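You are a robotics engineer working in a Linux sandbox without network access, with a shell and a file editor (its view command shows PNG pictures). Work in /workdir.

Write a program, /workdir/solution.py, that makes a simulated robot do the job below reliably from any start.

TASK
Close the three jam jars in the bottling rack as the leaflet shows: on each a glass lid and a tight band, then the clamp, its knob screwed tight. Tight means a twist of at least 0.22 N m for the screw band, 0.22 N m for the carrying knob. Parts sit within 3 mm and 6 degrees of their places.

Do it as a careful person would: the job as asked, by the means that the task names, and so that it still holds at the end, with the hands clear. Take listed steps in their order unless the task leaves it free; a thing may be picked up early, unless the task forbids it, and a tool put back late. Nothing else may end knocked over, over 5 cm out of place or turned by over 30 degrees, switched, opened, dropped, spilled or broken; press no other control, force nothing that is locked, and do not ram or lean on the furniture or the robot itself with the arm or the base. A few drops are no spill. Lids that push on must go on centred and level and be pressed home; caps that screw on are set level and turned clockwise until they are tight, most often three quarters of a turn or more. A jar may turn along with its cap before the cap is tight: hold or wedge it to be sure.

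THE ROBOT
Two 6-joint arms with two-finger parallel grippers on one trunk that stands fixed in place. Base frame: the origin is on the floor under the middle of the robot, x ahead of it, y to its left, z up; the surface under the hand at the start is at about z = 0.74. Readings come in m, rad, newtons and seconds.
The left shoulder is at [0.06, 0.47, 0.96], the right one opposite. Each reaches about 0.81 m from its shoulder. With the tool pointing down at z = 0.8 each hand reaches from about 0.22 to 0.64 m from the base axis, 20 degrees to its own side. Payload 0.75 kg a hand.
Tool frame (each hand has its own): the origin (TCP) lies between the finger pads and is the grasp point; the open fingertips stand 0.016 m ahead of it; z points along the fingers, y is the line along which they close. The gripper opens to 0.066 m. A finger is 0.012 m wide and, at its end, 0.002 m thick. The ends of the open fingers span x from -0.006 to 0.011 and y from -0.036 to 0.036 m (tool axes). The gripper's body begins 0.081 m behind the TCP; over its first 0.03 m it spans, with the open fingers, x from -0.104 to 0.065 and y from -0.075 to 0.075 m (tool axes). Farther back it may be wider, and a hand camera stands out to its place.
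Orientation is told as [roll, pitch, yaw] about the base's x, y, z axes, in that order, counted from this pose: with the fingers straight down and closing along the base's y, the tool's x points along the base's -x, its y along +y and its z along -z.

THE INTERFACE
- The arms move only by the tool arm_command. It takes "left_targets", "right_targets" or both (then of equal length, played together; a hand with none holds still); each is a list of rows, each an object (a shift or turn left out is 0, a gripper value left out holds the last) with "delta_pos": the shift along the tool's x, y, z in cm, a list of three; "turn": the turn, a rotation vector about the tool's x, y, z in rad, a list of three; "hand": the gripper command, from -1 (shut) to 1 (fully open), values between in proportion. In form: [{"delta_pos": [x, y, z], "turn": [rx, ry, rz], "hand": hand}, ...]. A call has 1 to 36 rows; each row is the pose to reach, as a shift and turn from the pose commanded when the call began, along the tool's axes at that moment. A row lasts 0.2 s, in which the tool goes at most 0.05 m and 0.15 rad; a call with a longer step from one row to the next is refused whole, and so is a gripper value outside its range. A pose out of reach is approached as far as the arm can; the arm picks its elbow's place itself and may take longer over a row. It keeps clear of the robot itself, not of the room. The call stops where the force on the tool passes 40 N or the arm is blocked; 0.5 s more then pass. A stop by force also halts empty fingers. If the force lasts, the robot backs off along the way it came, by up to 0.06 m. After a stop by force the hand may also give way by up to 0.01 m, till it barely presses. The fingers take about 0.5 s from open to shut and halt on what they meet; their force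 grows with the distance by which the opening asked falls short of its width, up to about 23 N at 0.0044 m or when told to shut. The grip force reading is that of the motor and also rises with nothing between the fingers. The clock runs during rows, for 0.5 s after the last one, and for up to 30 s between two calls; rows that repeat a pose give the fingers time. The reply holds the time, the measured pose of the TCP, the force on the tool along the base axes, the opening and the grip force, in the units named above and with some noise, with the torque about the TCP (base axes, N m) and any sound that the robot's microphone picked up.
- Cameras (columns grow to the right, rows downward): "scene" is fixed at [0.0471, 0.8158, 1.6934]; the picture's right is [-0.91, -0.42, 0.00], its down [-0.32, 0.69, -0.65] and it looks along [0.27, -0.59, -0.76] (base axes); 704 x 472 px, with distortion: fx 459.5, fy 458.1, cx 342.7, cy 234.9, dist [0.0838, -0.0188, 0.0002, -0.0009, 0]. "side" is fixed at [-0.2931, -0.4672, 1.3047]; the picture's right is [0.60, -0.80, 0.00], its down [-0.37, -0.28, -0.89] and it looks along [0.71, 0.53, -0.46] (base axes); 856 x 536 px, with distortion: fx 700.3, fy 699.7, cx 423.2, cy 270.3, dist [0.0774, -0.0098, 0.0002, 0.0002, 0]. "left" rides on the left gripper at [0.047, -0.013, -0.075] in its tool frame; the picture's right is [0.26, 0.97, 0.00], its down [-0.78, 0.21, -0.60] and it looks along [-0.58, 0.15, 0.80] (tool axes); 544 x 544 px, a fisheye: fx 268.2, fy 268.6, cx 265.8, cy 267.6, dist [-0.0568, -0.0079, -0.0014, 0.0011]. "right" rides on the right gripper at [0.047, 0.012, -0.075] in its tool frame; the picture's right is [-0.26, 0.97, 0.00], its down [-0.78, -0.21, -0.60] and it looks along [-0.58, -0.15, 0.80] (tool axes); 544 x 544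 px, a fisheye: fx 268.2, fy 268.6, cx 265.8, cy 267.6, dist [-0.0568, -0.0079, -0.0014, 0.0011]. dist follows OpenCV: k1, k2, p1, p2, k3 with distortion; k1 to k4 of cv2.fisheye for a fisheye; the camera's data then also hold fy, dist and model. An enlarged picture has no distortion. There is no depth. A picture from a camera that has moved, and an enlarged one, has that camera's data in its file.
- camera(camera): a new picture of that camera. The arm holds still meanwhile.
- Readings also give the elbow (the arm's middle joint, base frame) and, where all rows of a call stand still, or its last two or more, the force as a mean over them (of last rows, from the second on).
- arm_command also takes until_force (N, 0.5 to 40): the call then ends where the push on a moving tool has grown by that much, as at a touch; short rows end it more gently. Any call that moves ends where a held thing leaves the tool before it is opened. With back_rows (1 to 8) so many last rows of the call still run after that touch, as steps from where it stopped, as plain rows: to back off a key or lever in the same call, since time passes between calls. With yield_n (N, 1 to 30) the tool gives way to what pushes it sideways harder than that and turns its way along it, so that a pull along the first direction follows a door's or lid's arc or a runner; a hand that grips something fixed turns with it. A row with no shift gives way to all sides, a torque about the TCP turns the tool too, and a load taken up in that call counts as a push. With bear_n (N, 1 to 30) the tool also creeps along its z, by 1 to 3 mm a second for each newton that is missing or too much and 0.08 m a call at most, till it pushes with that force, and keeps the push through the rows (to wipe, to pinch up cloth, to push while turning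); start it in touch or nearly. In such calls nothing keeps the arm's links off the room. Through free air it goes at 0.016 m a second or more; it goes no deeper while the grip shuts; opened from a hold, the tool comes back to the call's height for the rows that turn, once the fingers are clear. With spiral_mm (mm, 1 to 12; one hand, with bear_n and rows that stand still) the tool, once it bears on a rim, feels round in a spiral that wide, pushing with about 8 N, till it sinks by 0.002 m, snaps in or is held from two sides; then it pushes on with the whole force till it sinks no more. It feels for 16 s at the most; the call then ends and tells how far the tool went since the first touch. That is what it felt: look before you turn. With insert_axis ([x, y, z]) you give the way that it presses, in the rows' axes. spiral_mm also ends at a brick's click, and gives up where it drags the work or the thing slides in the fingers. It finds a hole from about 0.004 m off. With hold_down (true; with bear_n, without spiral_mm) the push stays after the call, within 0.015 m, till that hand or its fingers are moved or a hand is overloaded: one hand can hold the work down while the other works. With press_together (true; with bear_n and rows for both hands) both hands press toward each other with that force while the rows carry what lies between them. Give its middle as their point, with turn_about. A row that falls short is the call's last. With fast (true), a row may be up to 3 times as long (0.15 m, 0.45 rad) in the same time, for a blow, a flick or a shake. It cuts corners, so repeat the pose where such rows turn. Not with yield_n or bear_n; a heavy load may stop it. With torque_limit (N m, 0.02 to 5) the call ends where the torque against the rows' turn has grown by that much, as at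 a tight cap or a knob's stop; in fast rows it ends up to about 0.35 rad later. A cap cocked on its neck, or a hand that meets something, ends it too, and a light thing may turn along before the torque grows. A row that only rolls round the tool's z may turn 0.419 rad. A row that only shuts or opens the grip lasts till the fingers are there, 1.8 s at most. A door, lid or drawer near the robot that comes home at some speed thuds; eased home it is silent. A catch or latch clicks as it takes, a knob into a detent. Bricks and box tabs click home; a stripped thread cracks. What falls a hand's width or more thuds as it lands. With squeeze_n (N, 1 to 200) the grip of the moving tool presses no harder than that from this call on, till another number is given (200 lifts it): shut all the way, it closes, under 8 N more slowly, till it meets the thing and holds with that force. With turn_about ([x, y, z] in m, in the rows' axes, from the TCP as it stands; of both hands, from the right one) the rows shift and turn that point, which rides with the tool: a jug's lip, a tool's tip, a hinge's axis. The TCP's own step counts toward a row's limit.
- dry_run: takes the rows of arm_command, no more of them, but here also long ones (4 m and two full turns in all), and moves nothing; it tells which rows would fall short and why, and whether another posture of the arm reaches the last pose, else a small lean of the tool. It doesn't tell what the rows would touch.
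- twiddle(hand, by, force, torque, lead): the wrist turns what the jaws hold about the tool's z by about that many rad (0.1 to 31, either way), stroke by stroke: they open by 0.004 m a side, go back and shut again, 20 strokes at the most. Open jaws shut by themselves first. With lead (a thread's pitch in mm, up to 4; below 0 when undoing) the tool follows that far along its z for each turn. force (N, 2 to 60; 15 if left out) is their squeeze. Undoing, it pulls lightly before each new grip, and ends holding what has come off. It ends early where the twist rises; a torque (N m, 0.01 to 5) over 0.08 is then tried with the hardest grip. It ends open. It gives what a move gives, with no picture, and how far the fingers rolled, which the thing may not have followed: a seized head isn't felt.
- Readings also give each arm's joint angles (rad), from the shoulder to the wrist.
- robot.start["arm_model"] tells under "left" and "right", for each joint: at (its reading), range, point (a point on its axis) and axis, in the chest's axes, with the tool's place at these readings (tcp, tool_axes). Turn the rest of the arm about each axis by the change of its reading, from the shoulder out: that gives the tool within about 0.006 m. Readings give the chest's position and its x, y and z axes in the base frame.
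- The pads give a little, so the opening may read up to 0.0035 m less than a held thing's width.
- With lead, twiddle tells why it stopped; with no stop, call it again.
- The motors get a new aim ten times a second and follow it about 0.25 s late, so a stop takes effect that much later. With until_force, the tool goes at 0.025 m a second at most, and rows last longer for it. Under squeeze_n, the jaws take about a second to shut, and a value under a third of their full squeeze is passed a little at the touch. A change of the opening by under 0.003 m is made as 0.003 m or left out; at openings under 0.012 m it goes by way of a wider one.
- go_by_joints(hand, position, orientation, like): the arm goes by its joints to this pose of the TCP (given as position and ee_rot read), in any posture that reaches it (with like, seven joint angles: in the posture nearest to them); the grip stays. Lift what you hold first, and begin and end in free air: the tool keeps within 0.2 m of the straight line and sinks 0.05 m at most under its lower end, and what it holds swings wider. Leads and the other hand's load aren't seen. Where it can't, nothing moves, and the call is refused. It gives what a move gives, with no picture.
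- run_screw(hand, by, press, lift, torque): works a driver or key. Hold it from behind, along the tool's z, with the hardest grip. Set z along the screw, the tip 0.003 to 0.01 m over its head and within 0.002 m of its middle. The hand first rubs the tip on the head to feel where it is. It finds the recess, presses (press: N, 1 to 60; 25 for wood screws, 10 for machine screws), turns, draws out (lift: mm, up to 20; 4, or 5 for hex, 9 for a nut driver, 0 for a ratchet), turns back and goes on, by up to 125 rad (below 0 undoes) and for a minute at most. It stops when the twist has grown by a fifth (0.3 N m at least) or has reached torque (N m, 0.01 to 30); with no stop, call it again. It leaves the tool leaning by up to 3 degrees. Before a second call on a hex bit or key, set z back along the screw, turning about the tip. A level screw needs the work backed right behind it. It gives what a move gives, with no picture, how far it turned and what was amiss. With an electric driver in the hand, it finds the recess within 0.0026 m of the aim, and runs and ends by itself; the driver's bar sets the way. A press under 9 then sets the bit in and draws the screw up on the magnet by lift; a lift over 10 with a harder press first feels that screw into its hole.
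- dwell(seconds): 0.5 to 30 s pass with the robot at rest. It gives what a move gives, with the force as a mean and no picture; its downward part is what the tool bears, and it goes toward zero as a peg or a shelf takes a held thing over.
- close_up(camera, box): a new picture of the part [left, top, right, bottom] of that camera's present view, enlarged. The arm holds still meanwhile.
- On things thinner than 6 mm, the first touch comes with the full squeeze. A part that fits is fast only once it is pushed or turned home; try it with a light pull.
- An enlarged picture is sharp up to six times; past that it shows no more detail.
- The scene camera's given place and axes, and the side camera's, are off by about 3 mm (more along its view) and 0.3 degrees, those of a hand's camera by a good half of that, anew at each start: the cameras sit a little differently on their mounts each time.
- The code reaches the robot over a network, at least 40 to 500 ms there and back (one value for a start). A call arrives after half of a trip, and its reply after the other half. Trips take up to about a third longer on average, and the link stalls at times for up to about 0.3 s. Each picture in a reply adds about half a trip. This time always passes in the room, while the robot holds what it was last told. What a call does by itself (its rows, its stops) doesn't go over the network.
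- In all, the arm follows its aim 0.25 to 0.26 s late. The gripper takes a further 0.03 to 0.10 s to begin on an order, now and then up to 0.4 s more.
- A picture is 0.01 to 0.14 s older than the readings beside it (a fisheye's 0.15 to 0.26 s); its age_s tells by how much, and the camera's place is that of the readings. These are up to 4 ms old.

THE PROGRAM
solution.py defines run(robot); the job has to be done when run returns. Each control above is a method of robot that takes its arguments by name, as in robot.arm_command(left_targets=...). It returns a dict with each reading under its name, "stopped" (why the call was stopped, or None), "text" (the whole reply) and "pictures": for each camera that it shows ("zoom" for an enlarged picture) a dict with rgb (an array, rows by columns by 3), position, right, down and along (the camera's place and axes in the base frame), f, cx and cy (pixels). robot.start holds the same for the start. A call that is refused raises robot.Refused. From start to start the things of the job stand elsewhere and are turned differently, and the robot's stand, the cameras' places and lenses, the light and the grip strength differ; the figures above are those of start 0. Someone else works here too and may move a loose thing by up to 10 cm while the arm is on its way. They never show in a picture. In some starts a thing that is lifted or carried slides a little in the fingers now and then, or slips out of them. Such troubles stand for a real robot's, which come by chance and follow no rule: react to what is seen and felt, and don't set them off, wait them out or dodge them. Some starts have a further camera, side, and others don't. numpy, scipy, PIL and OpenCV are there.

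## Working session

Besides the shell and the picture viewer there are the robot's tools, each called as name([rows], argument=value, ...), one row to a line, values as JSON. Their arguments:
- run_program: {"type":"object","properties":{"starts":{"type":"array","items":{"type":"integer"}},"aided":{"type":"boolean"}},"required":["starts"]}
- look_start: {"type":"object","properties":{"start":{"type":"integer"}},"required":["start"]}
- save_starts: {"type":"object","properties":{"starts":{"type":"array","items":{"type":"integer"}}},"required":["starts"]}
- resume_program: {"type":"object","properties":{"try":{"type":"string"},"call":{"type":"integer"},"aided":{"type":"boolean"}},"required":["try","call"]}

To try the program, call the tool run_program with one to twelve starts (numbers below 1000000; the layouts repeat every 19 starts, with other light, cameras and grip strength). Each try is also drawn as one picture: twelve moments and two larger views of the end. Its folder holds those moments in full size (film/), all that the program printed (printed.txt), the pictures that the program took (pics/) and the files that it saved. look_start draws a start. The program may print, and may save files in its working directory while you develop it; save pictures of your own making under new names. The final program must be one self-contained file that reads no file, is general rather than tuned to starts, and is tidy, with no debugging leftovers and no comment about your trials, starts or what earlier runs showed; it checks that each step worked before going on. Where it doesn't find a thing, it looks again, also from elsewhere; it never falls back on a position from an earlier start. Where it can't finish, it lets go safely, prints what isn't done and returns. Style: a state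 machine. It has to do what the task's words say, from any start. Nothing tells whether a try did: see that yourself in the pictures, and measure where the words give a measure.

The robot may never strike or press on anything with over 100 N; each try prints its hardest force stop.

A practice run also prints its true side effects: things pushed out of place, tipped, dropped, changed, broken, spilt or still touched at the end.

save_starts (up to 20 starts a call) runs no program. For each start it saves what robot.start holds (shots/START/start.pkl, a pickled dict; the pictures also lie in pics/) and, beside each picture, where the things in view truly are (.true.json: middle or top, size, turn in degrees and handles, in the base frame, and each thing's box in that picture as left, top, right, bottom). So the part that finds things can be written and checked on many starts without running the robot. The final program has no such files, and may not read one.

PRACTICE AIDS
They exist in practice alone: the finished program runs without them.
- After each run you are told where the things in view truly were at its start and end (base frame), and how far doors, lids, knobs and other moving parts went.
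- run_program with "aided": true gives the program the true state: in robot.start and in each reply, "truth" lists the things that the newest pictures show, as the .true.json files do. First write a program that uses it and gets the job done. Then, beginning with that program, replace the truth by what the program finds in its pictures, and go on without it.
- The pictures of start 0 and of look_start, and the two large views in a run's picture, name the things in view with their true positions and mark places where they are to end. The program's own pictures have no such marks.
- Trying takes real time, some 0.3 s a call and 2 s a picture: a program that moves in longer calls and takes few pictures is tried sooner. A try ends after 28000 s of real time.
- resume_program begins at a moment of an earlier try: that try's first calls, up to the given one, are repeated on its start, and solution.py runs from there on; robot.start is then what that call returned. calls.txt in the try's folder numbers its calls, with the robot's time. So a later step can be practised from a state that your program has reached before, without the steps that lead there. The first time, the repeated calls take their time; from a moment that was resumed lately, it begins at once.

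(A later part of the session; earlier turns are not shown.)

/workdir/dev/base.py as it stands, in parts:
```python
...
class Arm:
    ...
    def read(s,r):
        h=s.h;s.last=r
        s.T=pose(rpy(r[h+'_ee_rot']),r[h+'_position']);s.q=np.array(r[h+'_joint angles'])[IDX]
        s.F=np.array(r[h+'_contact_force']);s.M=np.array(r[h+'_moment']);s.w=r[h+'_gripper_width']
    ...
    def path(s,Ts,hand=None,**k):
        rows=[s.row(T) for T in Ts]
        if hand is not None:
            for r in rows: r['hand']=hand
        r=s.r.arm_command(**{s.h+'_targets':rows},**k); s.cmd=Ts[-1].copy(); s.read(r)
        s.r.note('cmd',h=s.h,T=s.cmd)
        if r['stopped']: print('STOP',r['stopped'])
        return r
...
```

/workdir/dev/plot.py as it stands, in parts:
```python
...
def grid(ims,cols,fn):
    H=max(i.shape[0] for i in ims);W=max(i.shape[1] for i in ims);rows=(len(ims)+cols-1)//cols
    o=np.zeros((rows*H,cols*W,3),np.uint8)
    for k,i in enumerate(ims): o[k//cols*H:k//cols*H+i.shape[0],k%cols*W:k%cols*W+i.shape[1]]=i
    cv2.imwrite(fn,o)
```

View /workdir/tmp/a.png

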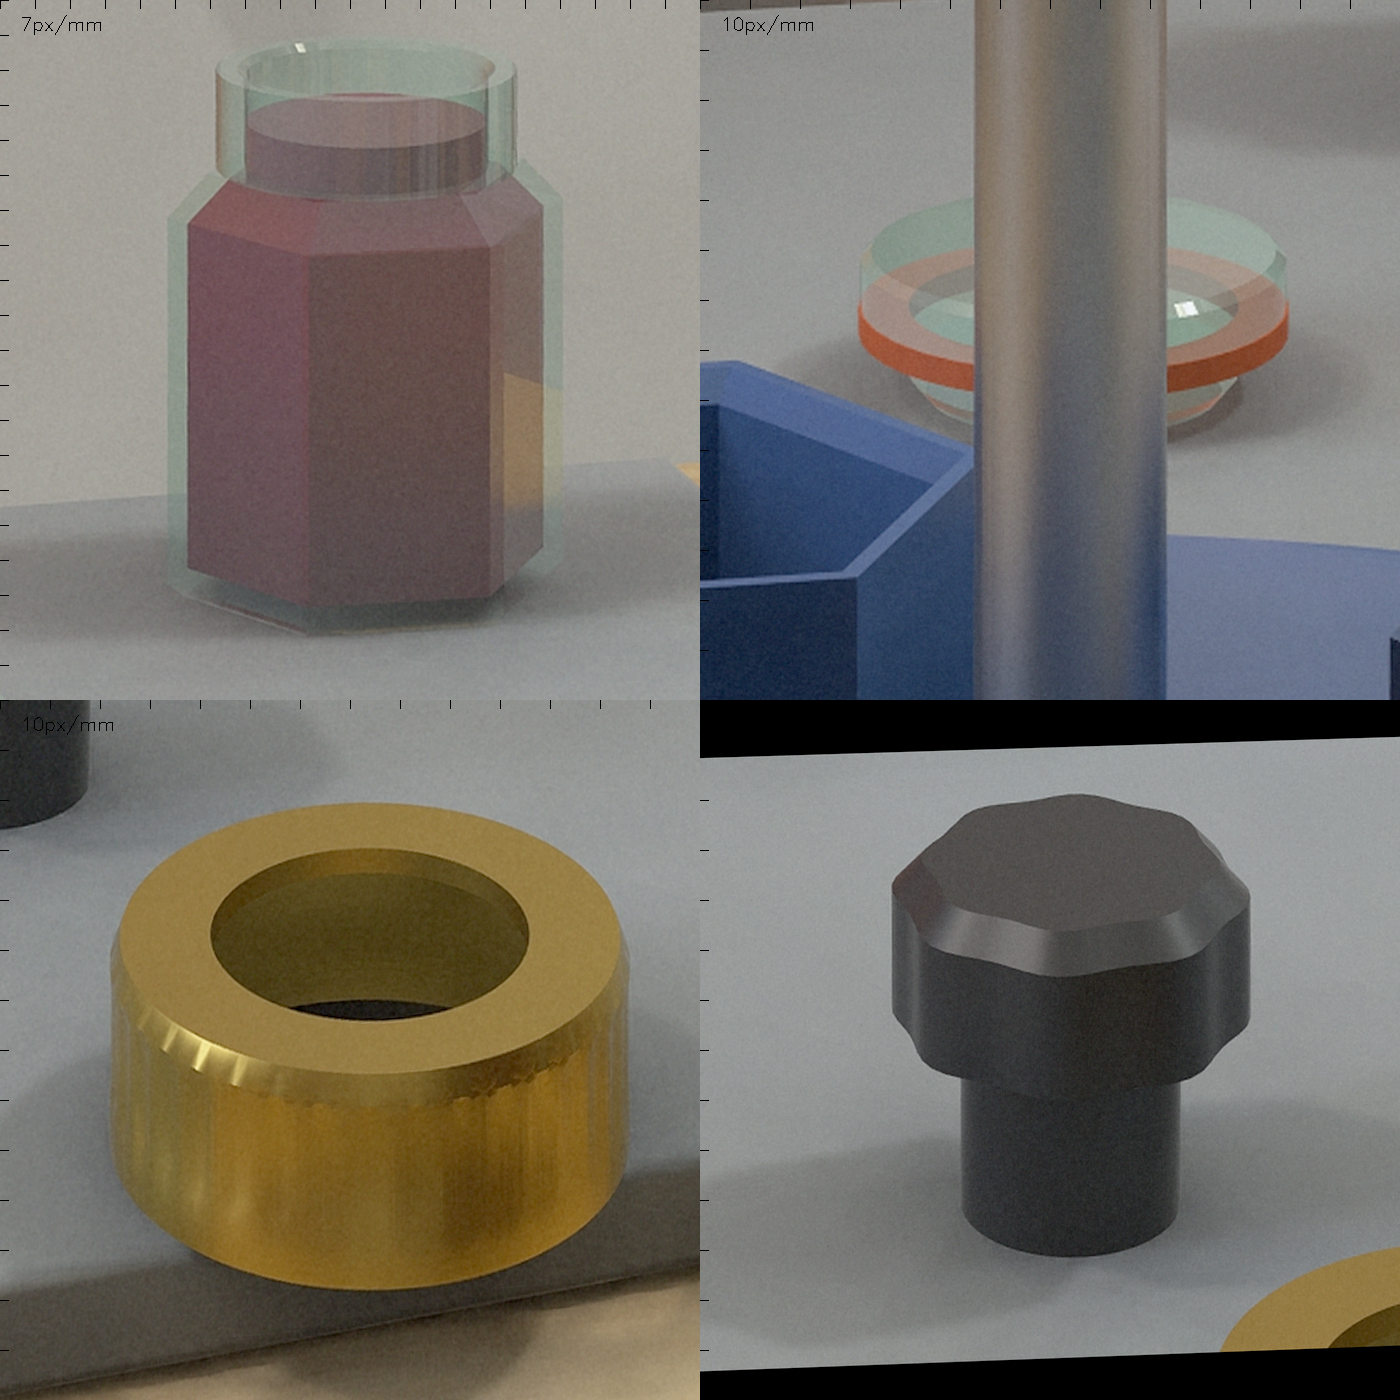

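```bash
mkdir -p /workdir/src; cd /workdir
cat > src/a_geometry.py <<'EOF'
import itertools

import cv2
import numpy as np
from scipy.spatial import ConvexHull
from scipy.spatial.transform import Rotation

MM = 0.001
DEG = np.pi / 180
UP = np.array([0.0, 0.0, 1.0])
TOOL_DOWN = np.diag([-1.0, 1.0, -1.0])
TABLE_Z = 0.74


# ---------------------------------------------------------------- geometry

def rot(vector):
    return cv2.Rodrigues(np.asarray(vector, float))[0]


def rot_y(angle):
    return rot([0, angle, 0])


def rot_z(angle):
    return rot([0, 0, angle])


def rotvec(R):
    return Rotation.from_matrix(R).as_rotvec()


def unit(v):
    return v / np.maximum(np.linalg.norm(v, axis=-1, keepdims=True), 1e-12)


def wrap(angle, period=2 * np.pi):
    return (angle + period / 2) % period - period / 2


def heading(v):
    return np.arctan2(v[1], v[0])


def swing(a, b):
    """The shortest rotation that takes direction a to direction b."""
    axis = np.cross(a, b)
    return rot(unit(axis) * np.arctan2(np.linalg.norm(axis), np.dot(a, b)))


def pose(R=None, p=(0, 0, 0)):
    T = np.eye(4)
    T[:3, 3] = p
    if R is not None:
        T[:3, :3] = R
    return T


def inv(T):
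    return pose(T[:3, :3].T, -T[:3, :3].T @ T[:3, 3])


def apply(T, points):
    return np.asarray(points) @ T[:3, :3].T + T[:3, 3]


def shifted(T, shift):
    return pose(T[:3, :3], T[:3, 3] + shift)


def turned(T, R, centre):
    return pose(R, centre - R @ centre) @ T


def tilt(T):
    return np.arccos(np.clip(T[2, 2], -1, 1))


def gap(A, B):
    """The shift and turn, in the outer axes, that lead from pose A to pose B."""
    return np.r_[B[:3, 3] - A[:3, 3], rotvec(B[:3, :3] @ A[:3, :3].T)]


def nudged(T, twist):
    return pose(rot(twist[3:]) @ T[:3, :3], T[:3, 3] + twist[:3])


def line(A, B, step, turn_step):
    """Evenly spaced poses from A (left out) to B."""
    twist = gap(A, B)
    n = int(np.ceil(max(np.linalg.norm(twist[:3]) / step, np.linalg.norm(twist[3:]) / turn_step, 1)))
    return [nudged(A, twist * (i + 1) / n) for i in range(n)]


def polygon(radius, z, corners, centre=(0, 0)):
    a = np.arange(corners) * 2 * np.pi / corners
    return np.c_[centre[0] + radius * np.cos(a), centre[1] + radius * np.sin(a), np.full(corners, z)]


class Solid:
    """A convex piece of matter, given by its corners in millimetres."""

    def __init__(self, *corners):
        self.corners = np.vstack(corners) * MM
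        planes = np.unique(ConvexHull(self.corners).equations.round(6), axis=0)
        self.normals, self.offsets = planes[:, :3], planes[:, 3]

    def distance(self, points):
        return (points @ self.normals.T + self.offsets).max(axis=-1)

    def hides(self, points, eye, margin):
        """Which points cannot be seen from the eye, the solid being grown by the margin."""
        at_eye = self.normals @ eye + self.offsets - margin
        slope = (points - eye) @ self.normals.T
        t = -at_eye / np.where(np.abs(slope) < 1e-9, 1e-9, slope)
        enter = np.where(slope <= -1e-9, t, 0).max(axis=1)
        leave = np.where(slope > -1e-9, t, 1).min(axis=1)
        return np.maximum(enter, 0) < np.minimum(leave, 1)


def prism(radius, z0, z1, corners=16, centre=(0, 0)):
    return Solid(polygon(radius, z0, corners, centre), polygon(radius, z1, corners, centre))


def box(xs, ys, zs):
    return np.array(list(itertools.product(xs, ys, zs)), float)
EOF
cat > src/b_shapes.py <<'EOF'


# ---------------------------------------------------------------- what the things look like
# Sizes are in millimetres, each thing's origin is the middle of its foot. An edge is a row of:
# point (3), tangent (3), a direction to its coloured side (3), and the colour expected there.

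ANY, BLUE, RED, GOLD, DARK = range(5)
SOCKET_CIRCLE = 62
SOCKETS = polygon(SOCKET_CIRCLE, 0, 3)[:, :2]
BOARD_HALF = np.array([310, 150])
BOARD_THICKNESS = 12


def edge_rows(points, tangents, inward, colour):
    rows = np.empty((len(points), 10))
    rows[:, :3], rows[:, 3:6], rows[:, 6:9], rows[:, 9] = points * MM, unit(tangents), unit(inward), colour
    return rows


def segment(a, b, middle, colour, spacing):
    a, b = np.asarray(a, float), np.asarray(b, float)
    n = max(1, int(round(np.linalg.norm(b - a) / spacing)))
    points = a + (b - a) * ((np.arange(n) + 0.5) / n)[:, None]
    return edge_rows(points, b - a, middle - points, colour)


def outline(corners, middle, colour, spacing):
    return np.vstack([segment(a, b, middle, colour, spacing) for a, b in zip(corners, np.roll(corners, -1, 0))])


def curve(points, colour):
    tangents = np.roll(points, -1, 0) - np.roll(points, 1, 0)
    return edge_rows(points, tangents, points.mean(axis=0) - points, colour)


def stack_edges(rings, eye, colour, spacing, creases=(), ridges=False):
    """The silhouette of a convex stack of polygons, and the visible part of the rings named in creases."""
    rings = np.array(rings)
    after = np.roll(rings, -1, 1)
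    middle = rings.mean(axis=(0, 1))
    normals = np.cross(after[:-1] - rings[:-1], rings[1:] - rings[:-1])
    walls = ((eye - rings[:-1]) * normals).sum(axis=2) > 0
    n = rings.shape[1]
    facing = np.vstack([np.full(n, eye[2] < rings[0, 0, 2]), walls, np.full(n, eye[2] > rings[-1, 0, 2])])
    before = np.roll(walls, 1, 1)
    creased = np.isin(np.arange(len(rings)), creases)[:, None]
    groups = [(rings, after, facing[:-1] ^ facing[1:], colour), (rings, after, facing[:-1] & facing[1:] & creased, ANY),
              (rings[:-1], rings[1:], walls ^ before, colour), (rings[:-1], rings[1:], walls & before & ridges, ANY)]
    rows = []
    for starts, ends, chosen, kind in groups:
        a, b = starts[chosen], ends[chosen]
        counts = np.maximum(1, np.round(np.linalg.norm(b - a, axis=1) / spacing)).astype(int)
        which = np.repeat(np.arange(len(a)), counts)
        share = (np.arange(len(which)) - (np.cumsum(counts) - counts)[which] + 0.5) / counts[which]
        points = a[which] + (b - a)[which] * share[:, None]
        rows.append(edge_rows(points, (b - a)[which], middle - points, kind))
    return np.vstack(rows)


def lathe(profile, corners=48, centre=(0, 0)):
    return [polygon(radius, z, corners, centre) for radius, z in profile]


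class Shape:
    """name; solids: the matter; opaque: what hides its own edges; height; period: its turn of symmetry."""
    opaque = ()
    period = None

    def visible_edges(self, eye):
        rows = np.vstack(self.edges(eye / MM))
        for solid in self.opaque:
            rows = rows[~solid.hides(rows[:, :3], eye, -0.4 * MM)]
        return rows


class Board(Shape):
    name, height = 'board', BOARD_THICKNESS * MM
    solids = [Solid(box([-310, 310], [-150, 150], [0, BOARD_THICKNESS]))]

    def edges(self, eye):
        corners = np.array([[1, 1], [-1, 1], [-1, -1], [1, -1]])
        rings = [np.c_[corners * (BOARD_HALF - inset), np.full(4, z)] for inset, z in ((0.5, 0.5), (0.5, 11.5))]
        return [stack_edges(rings, eye, BLUE, 8)]


class Rack(Shape):
    name, height, period = 'rack', 124 * MM, 120 * DEG
    solids = opaque = ([prism(100, 0, 9, 32), prism(8, 10, 95), prism(4, 95, 124, 8)]
                       + [prism(34.4, 10, 32, 6, centre) for centre in SOCKETS])

    def edges(self, eye):
        rows = [stack_edges(lathe([(99, 0.3), (100, 2), (100, 8), (98, 10)], 120), eye, BLUE, 6),
                stack_edges(lathe([(8, 45), (8, 95)], 16), eye, ANY, 4),
                stack_edges(lathe([(3.9, 99), (3.9, 123), (3, 124)], 12), eye, ANY, 3)]
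        rows[1:] = [part[part[:, 2] > low * MM] for part, low in zip(rows[1:], (45.5, 99.5))]
        return rows + [stack_edges(lathe([(34.4, 10), (34.4, 32)], 6, centre), eye, ANY, 5, creases=[1], ridges=True)
                       for centre in SOCKETS]


class Jar(Shape):
    name, height, period = 'jar', 74 * MM, 60 * DEG
    solids = [Solid(*lathe([(28.9, 0), (28.9, 54), (24, 60)], 6)), prism(21.5, 58, 74)]
    jam = [lathe([(26, 4), (26, 53), (19.7, 59.5)], 6), lathe([(17, 59.5), (17, 66.5)], 36)]
    opaque = [Solid(*rings) for rings in jam]

    def edges(self, eye):
        body = stack_edges(self.jam[0], eye, RED, 3)
        glass = stack_edges(lathe([(28.9, 0), (28.9, 54)], 6), eye, ANY, 4)
        neck = stack_edges(lathe([(21.5, 60), (21.5, 73.7)], 40), eye, ANY, 3, creases=[1])
        rows = [body[body[:, 2] < 59 * MM], glass[glass[:, 2] < 53.9 * MM], neck[neck[:, 2] > 60.1 * MM]]
        return rows + [curve(self.jam[1][1], RED)]


class Lid(Shape):
    name, height = 'lid', 14 * MM
    solids = [prism(16.5, 0, 6), prism(21.5, 6, 14)]

    def edges(self, eye):
        gasket = stack_edges(lathe([(21.5, 6), (21.5, 8.7)]), eye, RED, 3, creases=[1])
        glass = stack_edges(lathe([(21.4, 8.7), (21.4, 13), (20.4, 14)]), eye, ANY, 3)
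        hole = curve(polygon(16.5, 8.7, 36), RED)
        hole[:, 6:9] *= -1
        return [gasket, glass[glass[:, 2] > 8.8 * MM], hole]


class Band(Shape):
    name, height = 'band', 20 * MM
    solids = [prism(26, 0, 20)]

    def edges(self, eye):
        wall = stack_edges(lathe([(26, 0), (26, 17), (25.2, 20)], 60), eye, GOLD, 2.5)
        return [wall, curve(polygon(16, 20, 40), ANY)]


class Clamp(Shape):
    name, height, period = 'clamp', 16 * MM, 120 * DEG
    blade = np.array([[10, -8], [66, -10], [71, -7], [73, 0], [71, 7], [66, 10], [10, 8]])
    blades = [[np.c_[corners, np.full(7, z)] @ rot_z(k * 120 * DEG).T for z in (0, 4)]
              for k, corners in enumerate([blade] * 3)]
    solids = opaque = [prism(13, 0, 16)] + [Solid(*rings) for rings in blades]

    def edges(self, eye):
        arms = np.vstack([stack_edges(rings, eye, ANY, 3.5) for rings in self.blades])
        hub = stack_edges(lathe([(13, 4), (13, 16)], 36), eye, ANY, 2, creases=[1])
        return [arms[np.hypot(arms[:, 0], arms[:, 1]) > 15 * MM], hub[hub[:, 2] > 4.1 * MM],
                curve(polygon(4.6, 16, 16), ANY)]


class Knob(Shape):
    name, height, period = 'knob', 34 * MM, 45 * DEG
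    solids = [prism(11, 0, 19), prism(18, 19, 34)]
    opaque = [prism(11, 0, 19), prism(17, 19, 31)]
    lobes = 17.3 + 0.7 * np.cos(8 * np.arange(48) * 2 * np.pi / 48)

    def edges(self, eye):
        head = stack_edges(lathe([(self.lobes, 19), (self.lobes, 31), (self.lobes - 2.6, 34)]), eye, DARK, 2.5)
        head = head[~self.opaque[0].hides(2 * head[:, :3] - eye * MM, eye * MM, MM)]
        shank = stack_edges(lathe([(11, 0), (11, 19)], 28), eye, DARK, 2.5)
        return [head, shank[shank[:, 2] < 18.9 * MM]]


BOARD, RACK, JAR, LID, BAND, CLAMP, KNOB = Board(), Rack(), Jar(), Lid(), Band(), Clamp(), Knob()

FINGER = Solid(box([-6, 8], [0, 2.5], [16]), box([-27, 22], [4, 26], [-32]), box([-32, 31], [5, 31], [-48]),
               box([-32, 31], [6, 32], [-58]), box([-22, 22], [8, 32], [-80]))
HAND_BODY = [Solid(box([-28, 24], [-78, 78], [-110, -73])), Solid(box([-104, 0], [-25, 25], [-150, -81]))]


def hand_solids(opening):
    """The gripper's pieces as (pose in the tool frame, solid)."""
    fingers = [(pose(np.diag([1.0, side, 1.0]), [0, side * opening / 2, 0]), FINGER) for side in (1, -1)]
    return fingers + [(np.eye(4), solid) for solid in HAND_BODY]


class Thing:
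    """A shape at a pose."""

    def __init__(self, shape, T):
        self.shape, self.T = shape, T

    @property
    def middle(self):
        return apply(self.T, [0, 0, self.shape.height / 2])

    def pieces(self):
        return [(self.T, solid) for solid in self.shape.solids]
EOF
cat > src/c_vision.py <<'EOF'


# ---------------------------------------------------------------- pictures, and fitting shapes to them

def colour_cues(rgb):
    """How blue, red, golden and dark colours are, whatever the light; indexed by the edge colours."""
    r, g, b = np.moveaxis(np.log(rgb + 12.0), -1, 0)
    return np.stack([0 * r, b - r, 1.5 * r - 2.4 * g + 0.9 * b, (r + g) / 2 - b, -(r + g + b) / 3], axis=-1)


class View:
    """A picture with its lens, its camera's pose T, and the solids that ride in front of that camera."""

    def __init__(self, picture):
        self.rgb = cv2.GaussianBlur(picture['rgb'].astype(np.float32), (0, 0), 0.6)
        u, _, vt = np.linalg.svd(np.array([picture['right'], picture['down'], picture['along']]).T)
        self.T = pose(u @ vt, picture['position'])
        self.focal = np.array([picture['f'], picture.get('fy', picture['f'])])
        self.centre = np.array([picture['cx'], picture['cy']])
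        self.dist = picture.get('dist', np.zeros(5))
        self.fisheye = picture.get('model') == 'fisheye'
        self.riders = []

    def project(self, points):
        X = (np.asarray(points) - self.T[:3, 3]) @ self.T[:3, :3]
        k = self.dist
        if self.fisheye:
            r = np.maximum(np.hypot(X[..., 0], X[..., 1]), 1e-9)
            angle = np.minimum(np.arctan2(r, X[..., 2]), 1.6)
            a2 = angle * angle
            flat = X[..., :2] * (angle * (1 + a2 * (k[0] + a2 * (k[1] + a2 * (k[2] + a2 * k[3])))) / r)[..., None]
        else:
            flat = np.clip(X[..., :2] / np.maximum(X[..., 2:], 1e-3), -1.4, 1.4)
            x, y = flat[..., 0], flat[..., 1]
            r2 = x * x + y * y
            skew = np.stack([2 * k[2] * x * y + k[3] * (r2 + 2 * x * x), 2 * k[3] * x * y + k[2] * (r2 + 2 * y * y)], -1)
            flat = flat * (1 + r2 * (k[0] + r2 * (k[1] + r2 * k[4])))[..., None] + skew
        return flat * self.focal + self.centre

    def shows(self, pixels, border=5):
        height, width = self.rgb.shape[:2]
        inside = ((pixels > border) & (pixels < [width - 1 - border, height - 1 - border])).all(axis=-1)
        if self.fisheye:
            inside &= np.linalg.norm(pixels - self.centre, axis=-1) < 1.02 * self.focal[0] - border
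        return inside

    def sees(self, points, things=(), margin=1.0 * MM):
        """Which points lie in the picture and behind neither the hand nor one of the things."""
        seen = self.shows(self.project(points))
        pieces = [(self.T @ T, solid) for T, solid in self.riders] + [p for thing in things for p in thing.pieces()]
        for T, solid in pieces:
            back = inv(T)
            seen[seen] = ~solid.hides(apply(back, points[seen]), apply(back, self.T[:3, 3]), margin)
        return seen

    def sample(self, pixels, image=None):
        pixels = pixels.astype(np.float32)
        image = self.rgb if image is None else image
        return cv2.remap(image, pixels[..., 0], pixels[..., 1], cv2.INTER_LINEAR, borderMode=cv2.BORDER_REPLICATE)


class Trace:
    """The edges that some things should show in a view, and the steps in colour found across each."""
    STEP = 0.5

    def __init__(self, view, things, others, reach):
        self.view = view
        rows = []
        for thing in things:
            edges = thing.shape.visible_edges(apply(inv(thing.T), view.T[:3, 3]))
            edges[:, :9] = (edges[:, :9].reshape(-1, 3) @ thing.T[:3, :3].T).reshape(-1, 9)
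            edges[:, :3] += thing.T[:3, 3]
            cover = [other for other in (*things, *others) if other is not thing and other.shape is not BOARD]
            rows.append(edges[view.sees(edges[:, :3], cover)])
        rows = np.vstack(rows)
        self.points = rows[:, :3]
        self.pixels = view.project(self.points)
        along = unit(view.project(self.points + rows[:, 3:6] * 1e-4) - self.pixels)
        normal = along[:, ::-1] * [1, -1]
        inward = view.project(self.points + rows[:, 6:9] * 1e-4) - self.pixels
        self.normal = normal * np.where((normal * inward).sum(axis=1) < 0, -1, 1)[:, None]
        self.offsets = np.arange(-np.ceil(reach), np.ceil(reach) + 0.1, self.STEP)
        self.strength = self.places = np.zeros((len(rows), len(self.offsets)))
        if len(rows):
            self.measure(along, rows[:, 9].astype(int))

    def measure(self, along, colours):
        steps = np.arange(-5, len(self.offsets) + 5) * self.STEP + self.offsets[0]
        spots = self.pixels[:, None] + self.normal[:, None] * steps[:, None]
        lanes = [self.view.sample(spots + along[:, None] * side) for side in (-1, 0, 1)]
        profile = sum(lanes) / 3
        slope = np.linalg.norm(profile[:, 5:-3] - profile[:, 3:-5], axis=2)
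        sideways = np.linalg.norm(lanes[2] - lanes[0], axis=2)[:, 5:-5] / 2
        before, here, after = slope[:, :-2], slope[:, 1:-1], slope[:, 2:]
        peak = (here > before) & (here >= after)
        bend = np.maximum(2 * here - before - after, 1e-6)
        self.places = self.offsets + self.STEP * np.where(peak, (after - before) / (2 * bend), 0)
        floor = 2.0 + 0.035 * profile[:, 5:-5].mean(axis=2)
        cue = np.take_along_axis(colour_cues(profile), colours[:, None, None], axis=2)[..., 0]
        fitting = np.where(colours[:, None] == ANY, 0.7, np.clip((cue[:, 8:-2] - cue[:, 2:-8]) / 0.08, 0.1, 1))
        self.strength = peak * fitting * here ** 2 / (here ** 2 + floor ** 2 + (2 * sideways) ** 2)
        self.strength *= np.sqrt(here / (cv2.dilate(here, np.ones((1, 13))) + 1e-6))

    def lever(self, centre, basis):
        """Pixels that each edge moves along its normal per unit of each twist (about centre) in the basis."""
        moves = basis[:, None, :3] + np.cross(basis[:, None, 3:], self.points - centre)
        return (((self.view.project(self.points + moves * 0.01) - self.pixels) * self.normal).sum(axis=2) * 100).T

    def match(self, expected, width):
        """Where each edge is found near its expected offset, and how surely."""
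        odds = self.strength ** 2 * np.exp(-0.5 * ((self.places - expected[:, None]) / width) ** 2)
        total = odds.sum(axis=1)
        return (odds * self.places).sum(axis=1) / np.maximum(total, 1e-9), total / (total + 0.15)

    def support(self, width=0.9):
        return (self.strength * np.exp(-0.5 * (self.places / width) ** 2)).max(axis=1)


def freedom(shift, turn, R=np.eye(3)):
    """Twists, one standard deviation each, along and about the axes R; those of size 0 are left out."""
    sizes = np.r_[np.broadcast_to(shift, 3), np.broadcast_to(turn, 3)]
    return (np.kron(np.eye(2), R.T) * sizes[:, None])[sizes > 0]


def motion(twist, centre):
    return shifted(turned(np.eye(4), rot(twist[3:]), centre), twist[:3])


class Fit:
    """Moves things as one, within the freedom given, till their edges lie on those in the views.

    move: the motion found; quality: the share of the edges that is met; count: the edges in sight;
    information: how well each twist of the basis is known.
    """
    EDGE_NOISE = 1.5

    def __init__(self, views, things, basis, centre, others=(), widths=(3.0, 1.8, 1.0), start=None):
        self.x = np.zeros(len(basis)) if start is None else start
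        self.information = np.eye(len(basis))
        for width in (*widths, None):
            twist = self.x @ basis
            self.move = motion(twist, centre)
            moved = [Thing(thing.shape, self.move @ thing.T) for thing in things]
            self.traces = [Trace(view, moved, others, 2.5 * (width or 1) + 1) for view in views]
            if width:
                self.settle([trace.lever(centre + twist[:3], basis) for trace in self.traces], width)
        support = np.concatenate([trace.support() for trace in self.traces])
        self.count = len(support)
        self.quality = support.sum() / (self.count + 5)
        self.merit = self.quality - 0.004 * self.x @ self.x

    def settle(self, levers, width):
        step = np.zeros(len(self.x))
        for narrow in (1, 1, 0.8, 0.7):
            self.information, pull = np.eye(len(step)), -self.x
            for trace, lever in zip(self.traces, levers):
                found, weight = trace.match(lever @ step, width * narrow)
                weighted = lever.T * weight / (self.EDGE_NOISE * max(width, 1)) ** 2
                self.information, pull = self.information + weighted @ lever, pull + weighted @ found
            step = np.linalg.solve(self.information, pull)
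        self.x = self.x + step


def search(views, things, basis, centre, others=(), tries=4):
    """The best of several fits, begun at the most promising of many poses spread over the freedom."""
    spreads = [np.linalg.norm(Trace(view, things, others, 1).lever(centre, basis), axis=1) for view in views]
    spread = np.percentile(np.concatenate(spreads + [[1.0]]), 80)
    blur = max(1.0, spread / 4)
    samples = np.random.default_rng(0).normal(size=(2500, len(basis)))
    samples[0] = 0
    score, count = np.zeros(len(samples)), 5
    for view in views:
        trace = Trace(view, things, others, min(3 * spread + 2, 70))
        if len(trace.points):
            bell = np.exp(-0.5 * ((trace.offsets[:, None] - trace.offsets) / blur) ** 2)
            table = np.cbrt(trace.strength ** 3 @ bell ** 3)
            index = np.rint((trace.lever(centre, basis) @ samples.T - trace.offsets[0]) / trace.STEP).astype(int)
            score += np.take_along_axis(np.minimum(table, 1), np.clip(index, 0, len(bell) - 1), axis=1).sum(axis=0)
            count += len(table)
    score = score / count - 0.004 * (samples ** 2).sum(axis=1)
    widths = tuple(w for w in (9.0, 5.0, 3.0) if w < 2.2 * blur) + (1.8, 1.0)
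    fits = []
    for _ in range(tries):
        best = samples[np.argmax(score)]
        score[np.linalg.norm(samples - best, axis=1) < 1] = -np.inf
        fits.append(Fit(views, things, basis, centre, others, widths, best))
    return max(fits, key=lambda fit: fit.merit)
EOF
cat > dev/lib.py <<'EOF'
import glob,pickle,time,sys
for _f in sorted(glob.glob('/workdir/src/*.py')): exec(compile(open(_f).read(),_f,'exec'))
from plot import panel,grid
np.set_printoptions(precision=3,suppress=True,linewidth=170)
def load(fn):
    out=[]
    with open(fn,'rb') as f:
        while True:
            try: out.append(pickle.load(f))
            except Exception: return out
def rpy(a): return Rotation.from_euler('xyz',a).as_matrix()@TOOL_DOWN
NAMES={'plum jam jar':(JAR,30),'glass lid':(LID,0),'screw band':(BAND,0),'three-armed clamp':(CLAMP,90),'carrying knob':(KNOB,0),'bottling rack':(RACK,90),'preserving board':(BOARD,0)}
def true_things(tr):
    out=[]
    for t in tr:
        if t['name'] in NAMES:
            s,y=NAMES[t['name']];T=pose(rot_z((t['yaw']+y)*DEG),np.array(t['centre'])-[0,0,s.height/2])
            if s is CLAMP: T=T@pose(p=[-0.0155,0,0])
            th=Thing(s,T);th.tilt=t['tilt'];out.append(th)
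    return out
def draw(view,things,others=(),S=2,crop=None,size=None):
    tr=Trace(view,things,others,3)
    im=np.clip(view.rgb[...,::-1],0,255).astype(np.uint8);o=np.zeros(2)
    if crop is not None:
        c,h=crop;o=np.array(c)-h;S=size/(2*h);dim=(size,size)
    else: dim=(int(im.shape[1]*S),int(im.shape[0]*S))
    im=cv2.warpAffine(im,np.array([[S,0,-o[0]*S],[0,S,-o[1]*S]],float),dim,flags=cv2.INTER_CUBIC)
    if len(tr.points):
        for u,s in zip(tr.pixels,tr.support()):
            cv2.circle(im,tuple(np.round((u-o)*S*16).astype(int)),16,(0,255,0) if s>0.3 else (255,0,255),-1,cv2.LINE_AA,4)
    return im
EOF
cat > t.py <<'EOF'
import sys; sys.path.insert(0,'dev')
from lib import *
L=load('runs/004_start8/log.pkl')
th=true_things(L[0][2]['truth'])
marks=[t for t in th if t.shape in (RACK,BOARD)];oth=[t for t in th if t not in marks]
out=[];ims=[]
for c,k,r in L:
    if c=='arm_command': last=r
    if c=='cmd': cmd=k['T']
    if c=='camera':
        h=k['camera'];v=View(r['pictures'][h]);T=pose(rpy(last[h+'_ee_rot']),last[h+'_position'])
        X=inv(T)@v.T
        v.riders=[(inv(X)@a,s) for a,s in hand_solids(0.066)]
        t=time.time();T0=v.T.copy()
        f=search([v],marks,freedom(6*MM,2.5*DEG),T[:3,3]-T[:3,2]*0.05,oth)
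        v.T=inv(f.move)@v.T
        f=Fit([v],marks,freedom(6*MM,2.5*DEG),T[:3,3],oth,(1.5,1,0.8));v.T=inv(f.move)@v.T
        g=gap(T0@inv(X),v.T@inv(X))
        sd=np.sqrt(np.diag(np.linalg.inv(f.information)))*[6,6,6,2.5,2.5,2.5]
        if len(out)%3==0: print(h,'%.2f %d %.2fs'%(f.quality,f.count,time.time()-t),(g[:3]/MM).round(1),(g[3:]/DEG).round(1),sd.round(2),X[:3,3]/MM)
        out.append(dict(h=h,read=T0,true=v.T,T=T,cmd=cmd,q=f.quality,info=f.information,pic=r['pictures'][h]))
        if len(out) in (3,33): ims.append(draw(v,th,S=1.7))
pickle.dump(out,open('tmp/cal.pkl','wb'))
grid(ims,2,'tmp/a.png')
EOF
python3 t.py
```

```text
left 0.56 354 0.69s [-0.1  7.   0.9] [-0.8  2.7  0.7] [1.4  1.08 0.75 0.22 0.29 0.12] [ 46.972 -12.523 -76.982]
left 0.59 270 0.43s [-2.9 10.5 -4. ] [-1.3  2.5  1.9] [2.32 2.33 1.42 0.44 0.43 0.15] [ 46.757 -12.047 -76.727]
left 0.58 504 0.64s [ 2.2 11.4 -4.4] [0.4 3.  2. ] [0.69 0.49 0.49 0.1  0.17 0.11] [ 46.425 -12.644 -76.098]
left 0.47 512 0.63s [2.4 1.7 5.9] [-0.3  2.9  1.4] [1.03 0.69 1.16 0.17 0.2  0.12] [ 46.665 -11.798 -76.684]
left 0.46 519 0.75s [ 0.5 -2.1  9.8] [0.1 2.7 1.1] [1.34 0.89 1.45 0.19 0.25 0.12] [ 46.917 -12.577 -76.846]
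left 0.56 517 0.65s [ 2.4  8.8 -3.3] [-0.2  3.2  1.4] [0.9  0.82 0.75 0.14 0.17 0.12] [ 46.186 -12.3   -76.291]
left 0.50 443 0.52s [ 0.6  3.5 -0.5] [-1.   3.1  1.5] [1.47 1.15 1.23 0.24 0.27 0.13] [ 46.475 -12.665 -76.636]
left 0.55 440 0.63s [ 2.  12.9 -5.3] [0.2 2.7 2.9] [0.52 0.65 0.51 0.13 0.16 0.1 ] [ 46.393 -12.58  -76.489]
left 0.63 172 0.38s [ 1.7  6.4 -2.4] [-1.1  2.8  2.2] [2.26 0.7  1.03 0.18 0.48 0.16] [ 46.71  -12.292 -76.581]
right 0.64 340 0.48s [ 1.7  2.6 -2.5] [ 0.2 -1.1 -0.9] [0.69 0.65 0.53 0.16 0.18 0.09] [ 47.415  11.6   -76.188]
right 0.70 191 0.47s [ 1.7  2.7 -2.1] [ 0.1 -0.9 -1. ] [1.52 2.05 1.75 0.39 0.32 0.18] [ 47.557  11.933 -75.91 ]
right 0.58 513 0.60s [ 1.3  3.  -0.5] [ 0.3 -0.7 -1.1] [0.79 0.59 0.48 0.13 0.15 0.11] [ 47.337  11.677 -76.057]
right 0.56 449 0.60s [ 1.5  3.7 -0.4] [ 0.5 -0.3 -1. ] [0.78 0.74 0.77 0.2  0.15 0.14] [ 47.598  11.928 -76.053]
right 0.55 512 0.63s [-0.   4.9 -2.5] [-0.1 -0.8 -1.1] [0.99 0.79 0.87 0.14 0.2  0.11] [ 47.647  11.841 -76.092]
right 0.59 395 0.76s [ 0.8  4.3 -2.2] [ 0.3 -0.8 -0.8] [0.63 0.6  0.52 0.13 0.16 0.13] [ 47.373  11.97  -76.018]
right 0.60 525 0.57s [ 1.7  3.5 -1.6] [ 0.3 -0.8 -1.1] [0.75 0.6  0.46 0.12 0.16 0.1 ] [ 46.9    11.91  -76.241]
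right 0.58 471 0.54s [-0.6  2.5  0.3] [ 0.6 -0.9 -0.7] [1.15 1.11 1.31 0.18 0.22 0.12] [ 47.115  11.537 -75.732]
right 0.59 412 0.49s [ 1.6  2.9 -1.7] [ 0.6 -1.1 -0.5] [0.62 0.33 0.41 0.08 0.16 0.15] [ 46.975  11.646 -75.81 ]
```

View /workdir/tmp/a.png

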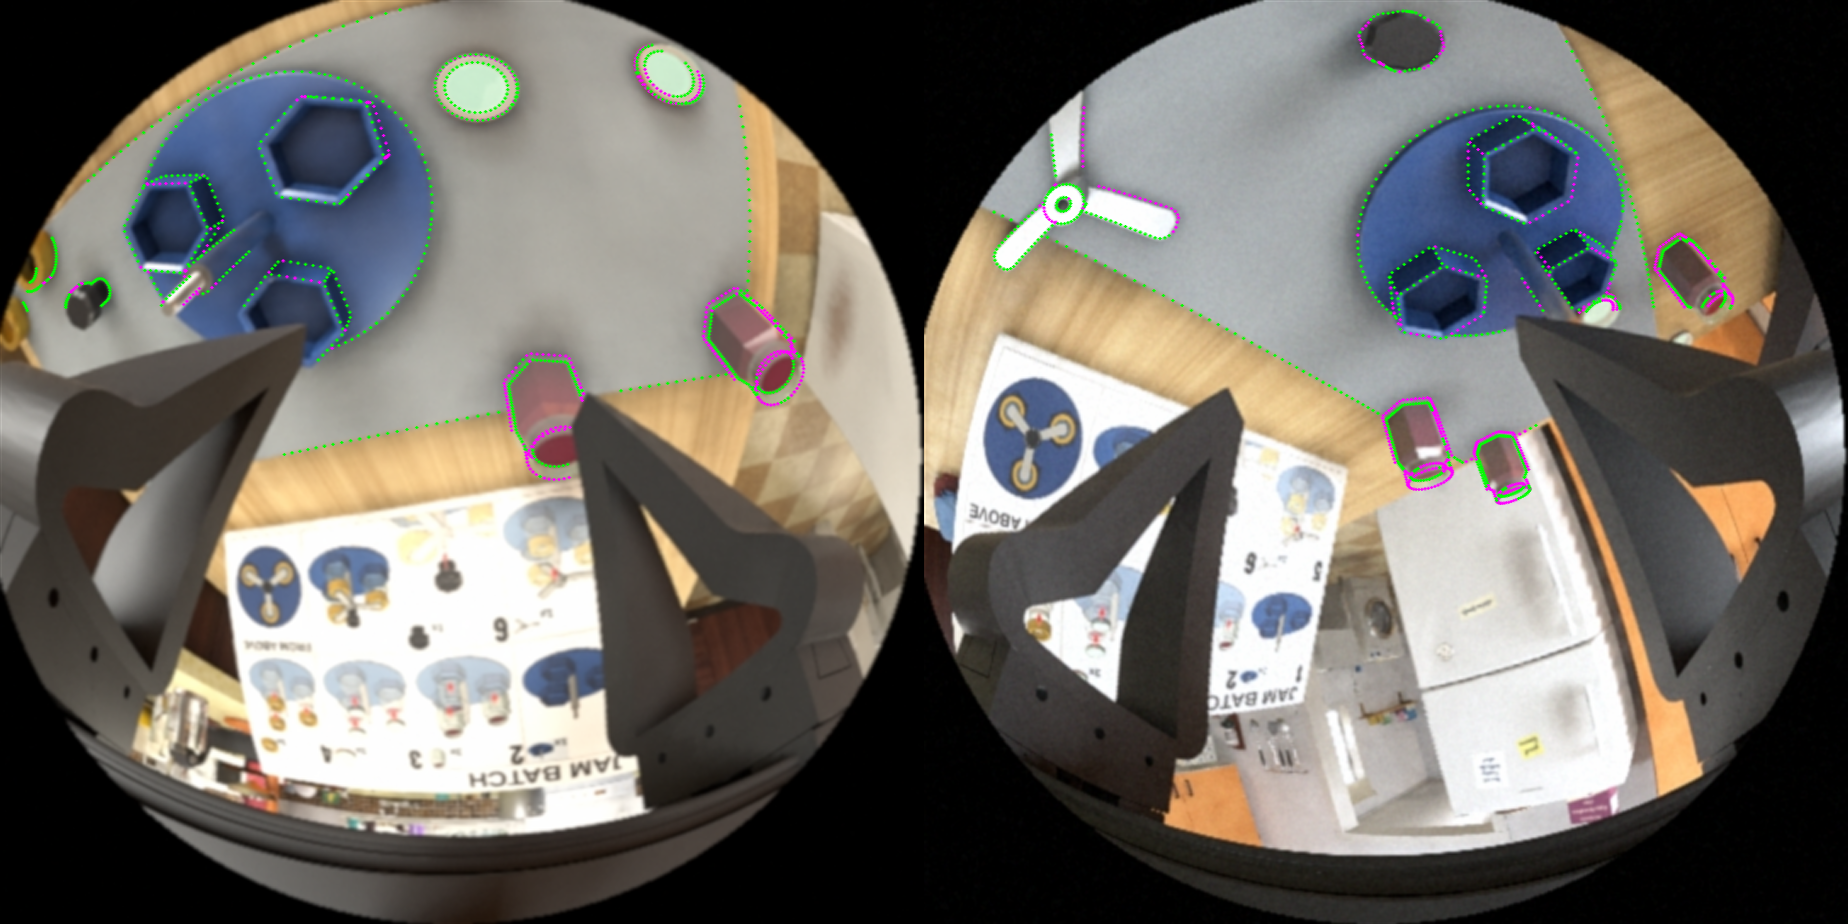

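```bash
cd /workdir; cat > t.py <<'EOF'
import sys,json; sys.path.insert(0,'dev')
from lib import *
for s in (0,1,2,3,4,5):
    d=pickle.load(open(f'shots/{s}/start.pkl','rb'))
    print([ (inv(pose(rpy(d[h+'_ee_rot']),d[h+'_position']))@View(d['pictures'][h]).T)[:3,3]/MM for h in ('left','right')])
def pic(n):
    p=json.load(open(f'runs/002_start0/pics/{n}_zoom.json'));p['rgb']=cv2.imread(f'runs/002_start0/pics/{n}_zoom.png')[...,::-1];return p
th=true_things(json.load(open('shots/0/pics/000_side.true.json'))['things'])
ims=[]
for n,sh in (('007',(RACK,)),('011',(CLAMP,))):
    v=View(pic(n));m=[t for t in th if t.shape in sh]
    f=search([v],m,freedom(3*MM,0.3*DEG),m[0].middle);v.T=inv(f.move)@v.T
    print(f.quality,f.x)
    ims.append(draw(v,th,S=1.6))
grid(ims,1,'tmp/a.png')
EOF
python3 t.py
```

```text
[array([ 46.918, -12.568, -76.738]), array([ 47.105,  11.737, -75.693])]
[array([ 47.01 , -12.581, -76.576]), array([ 47.033,  11.936, -75.757])]
[array([ 47.317, -12.777, -76.616]), array([ 46.979,  11.39 , -75.908])]
[array([ 47.511, -12.304, -76.683]), array([ 47.454,  13.093, -75.679])]
[array([ 47.21 , -12.358, -76.46 ]), array([ 47.342,  12.958, -75.797])]
[array([ 47.332, -12.404, -76.927]), array([ 47.633,  13.159, -75.977])]
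0.5333526234628704 [-0.921  0.57  -1.533 -0.058  0.29  -0.086]
0.4294387660627831 [-0.406  0.808 -2.1    0.384  1.175  0.023]
```

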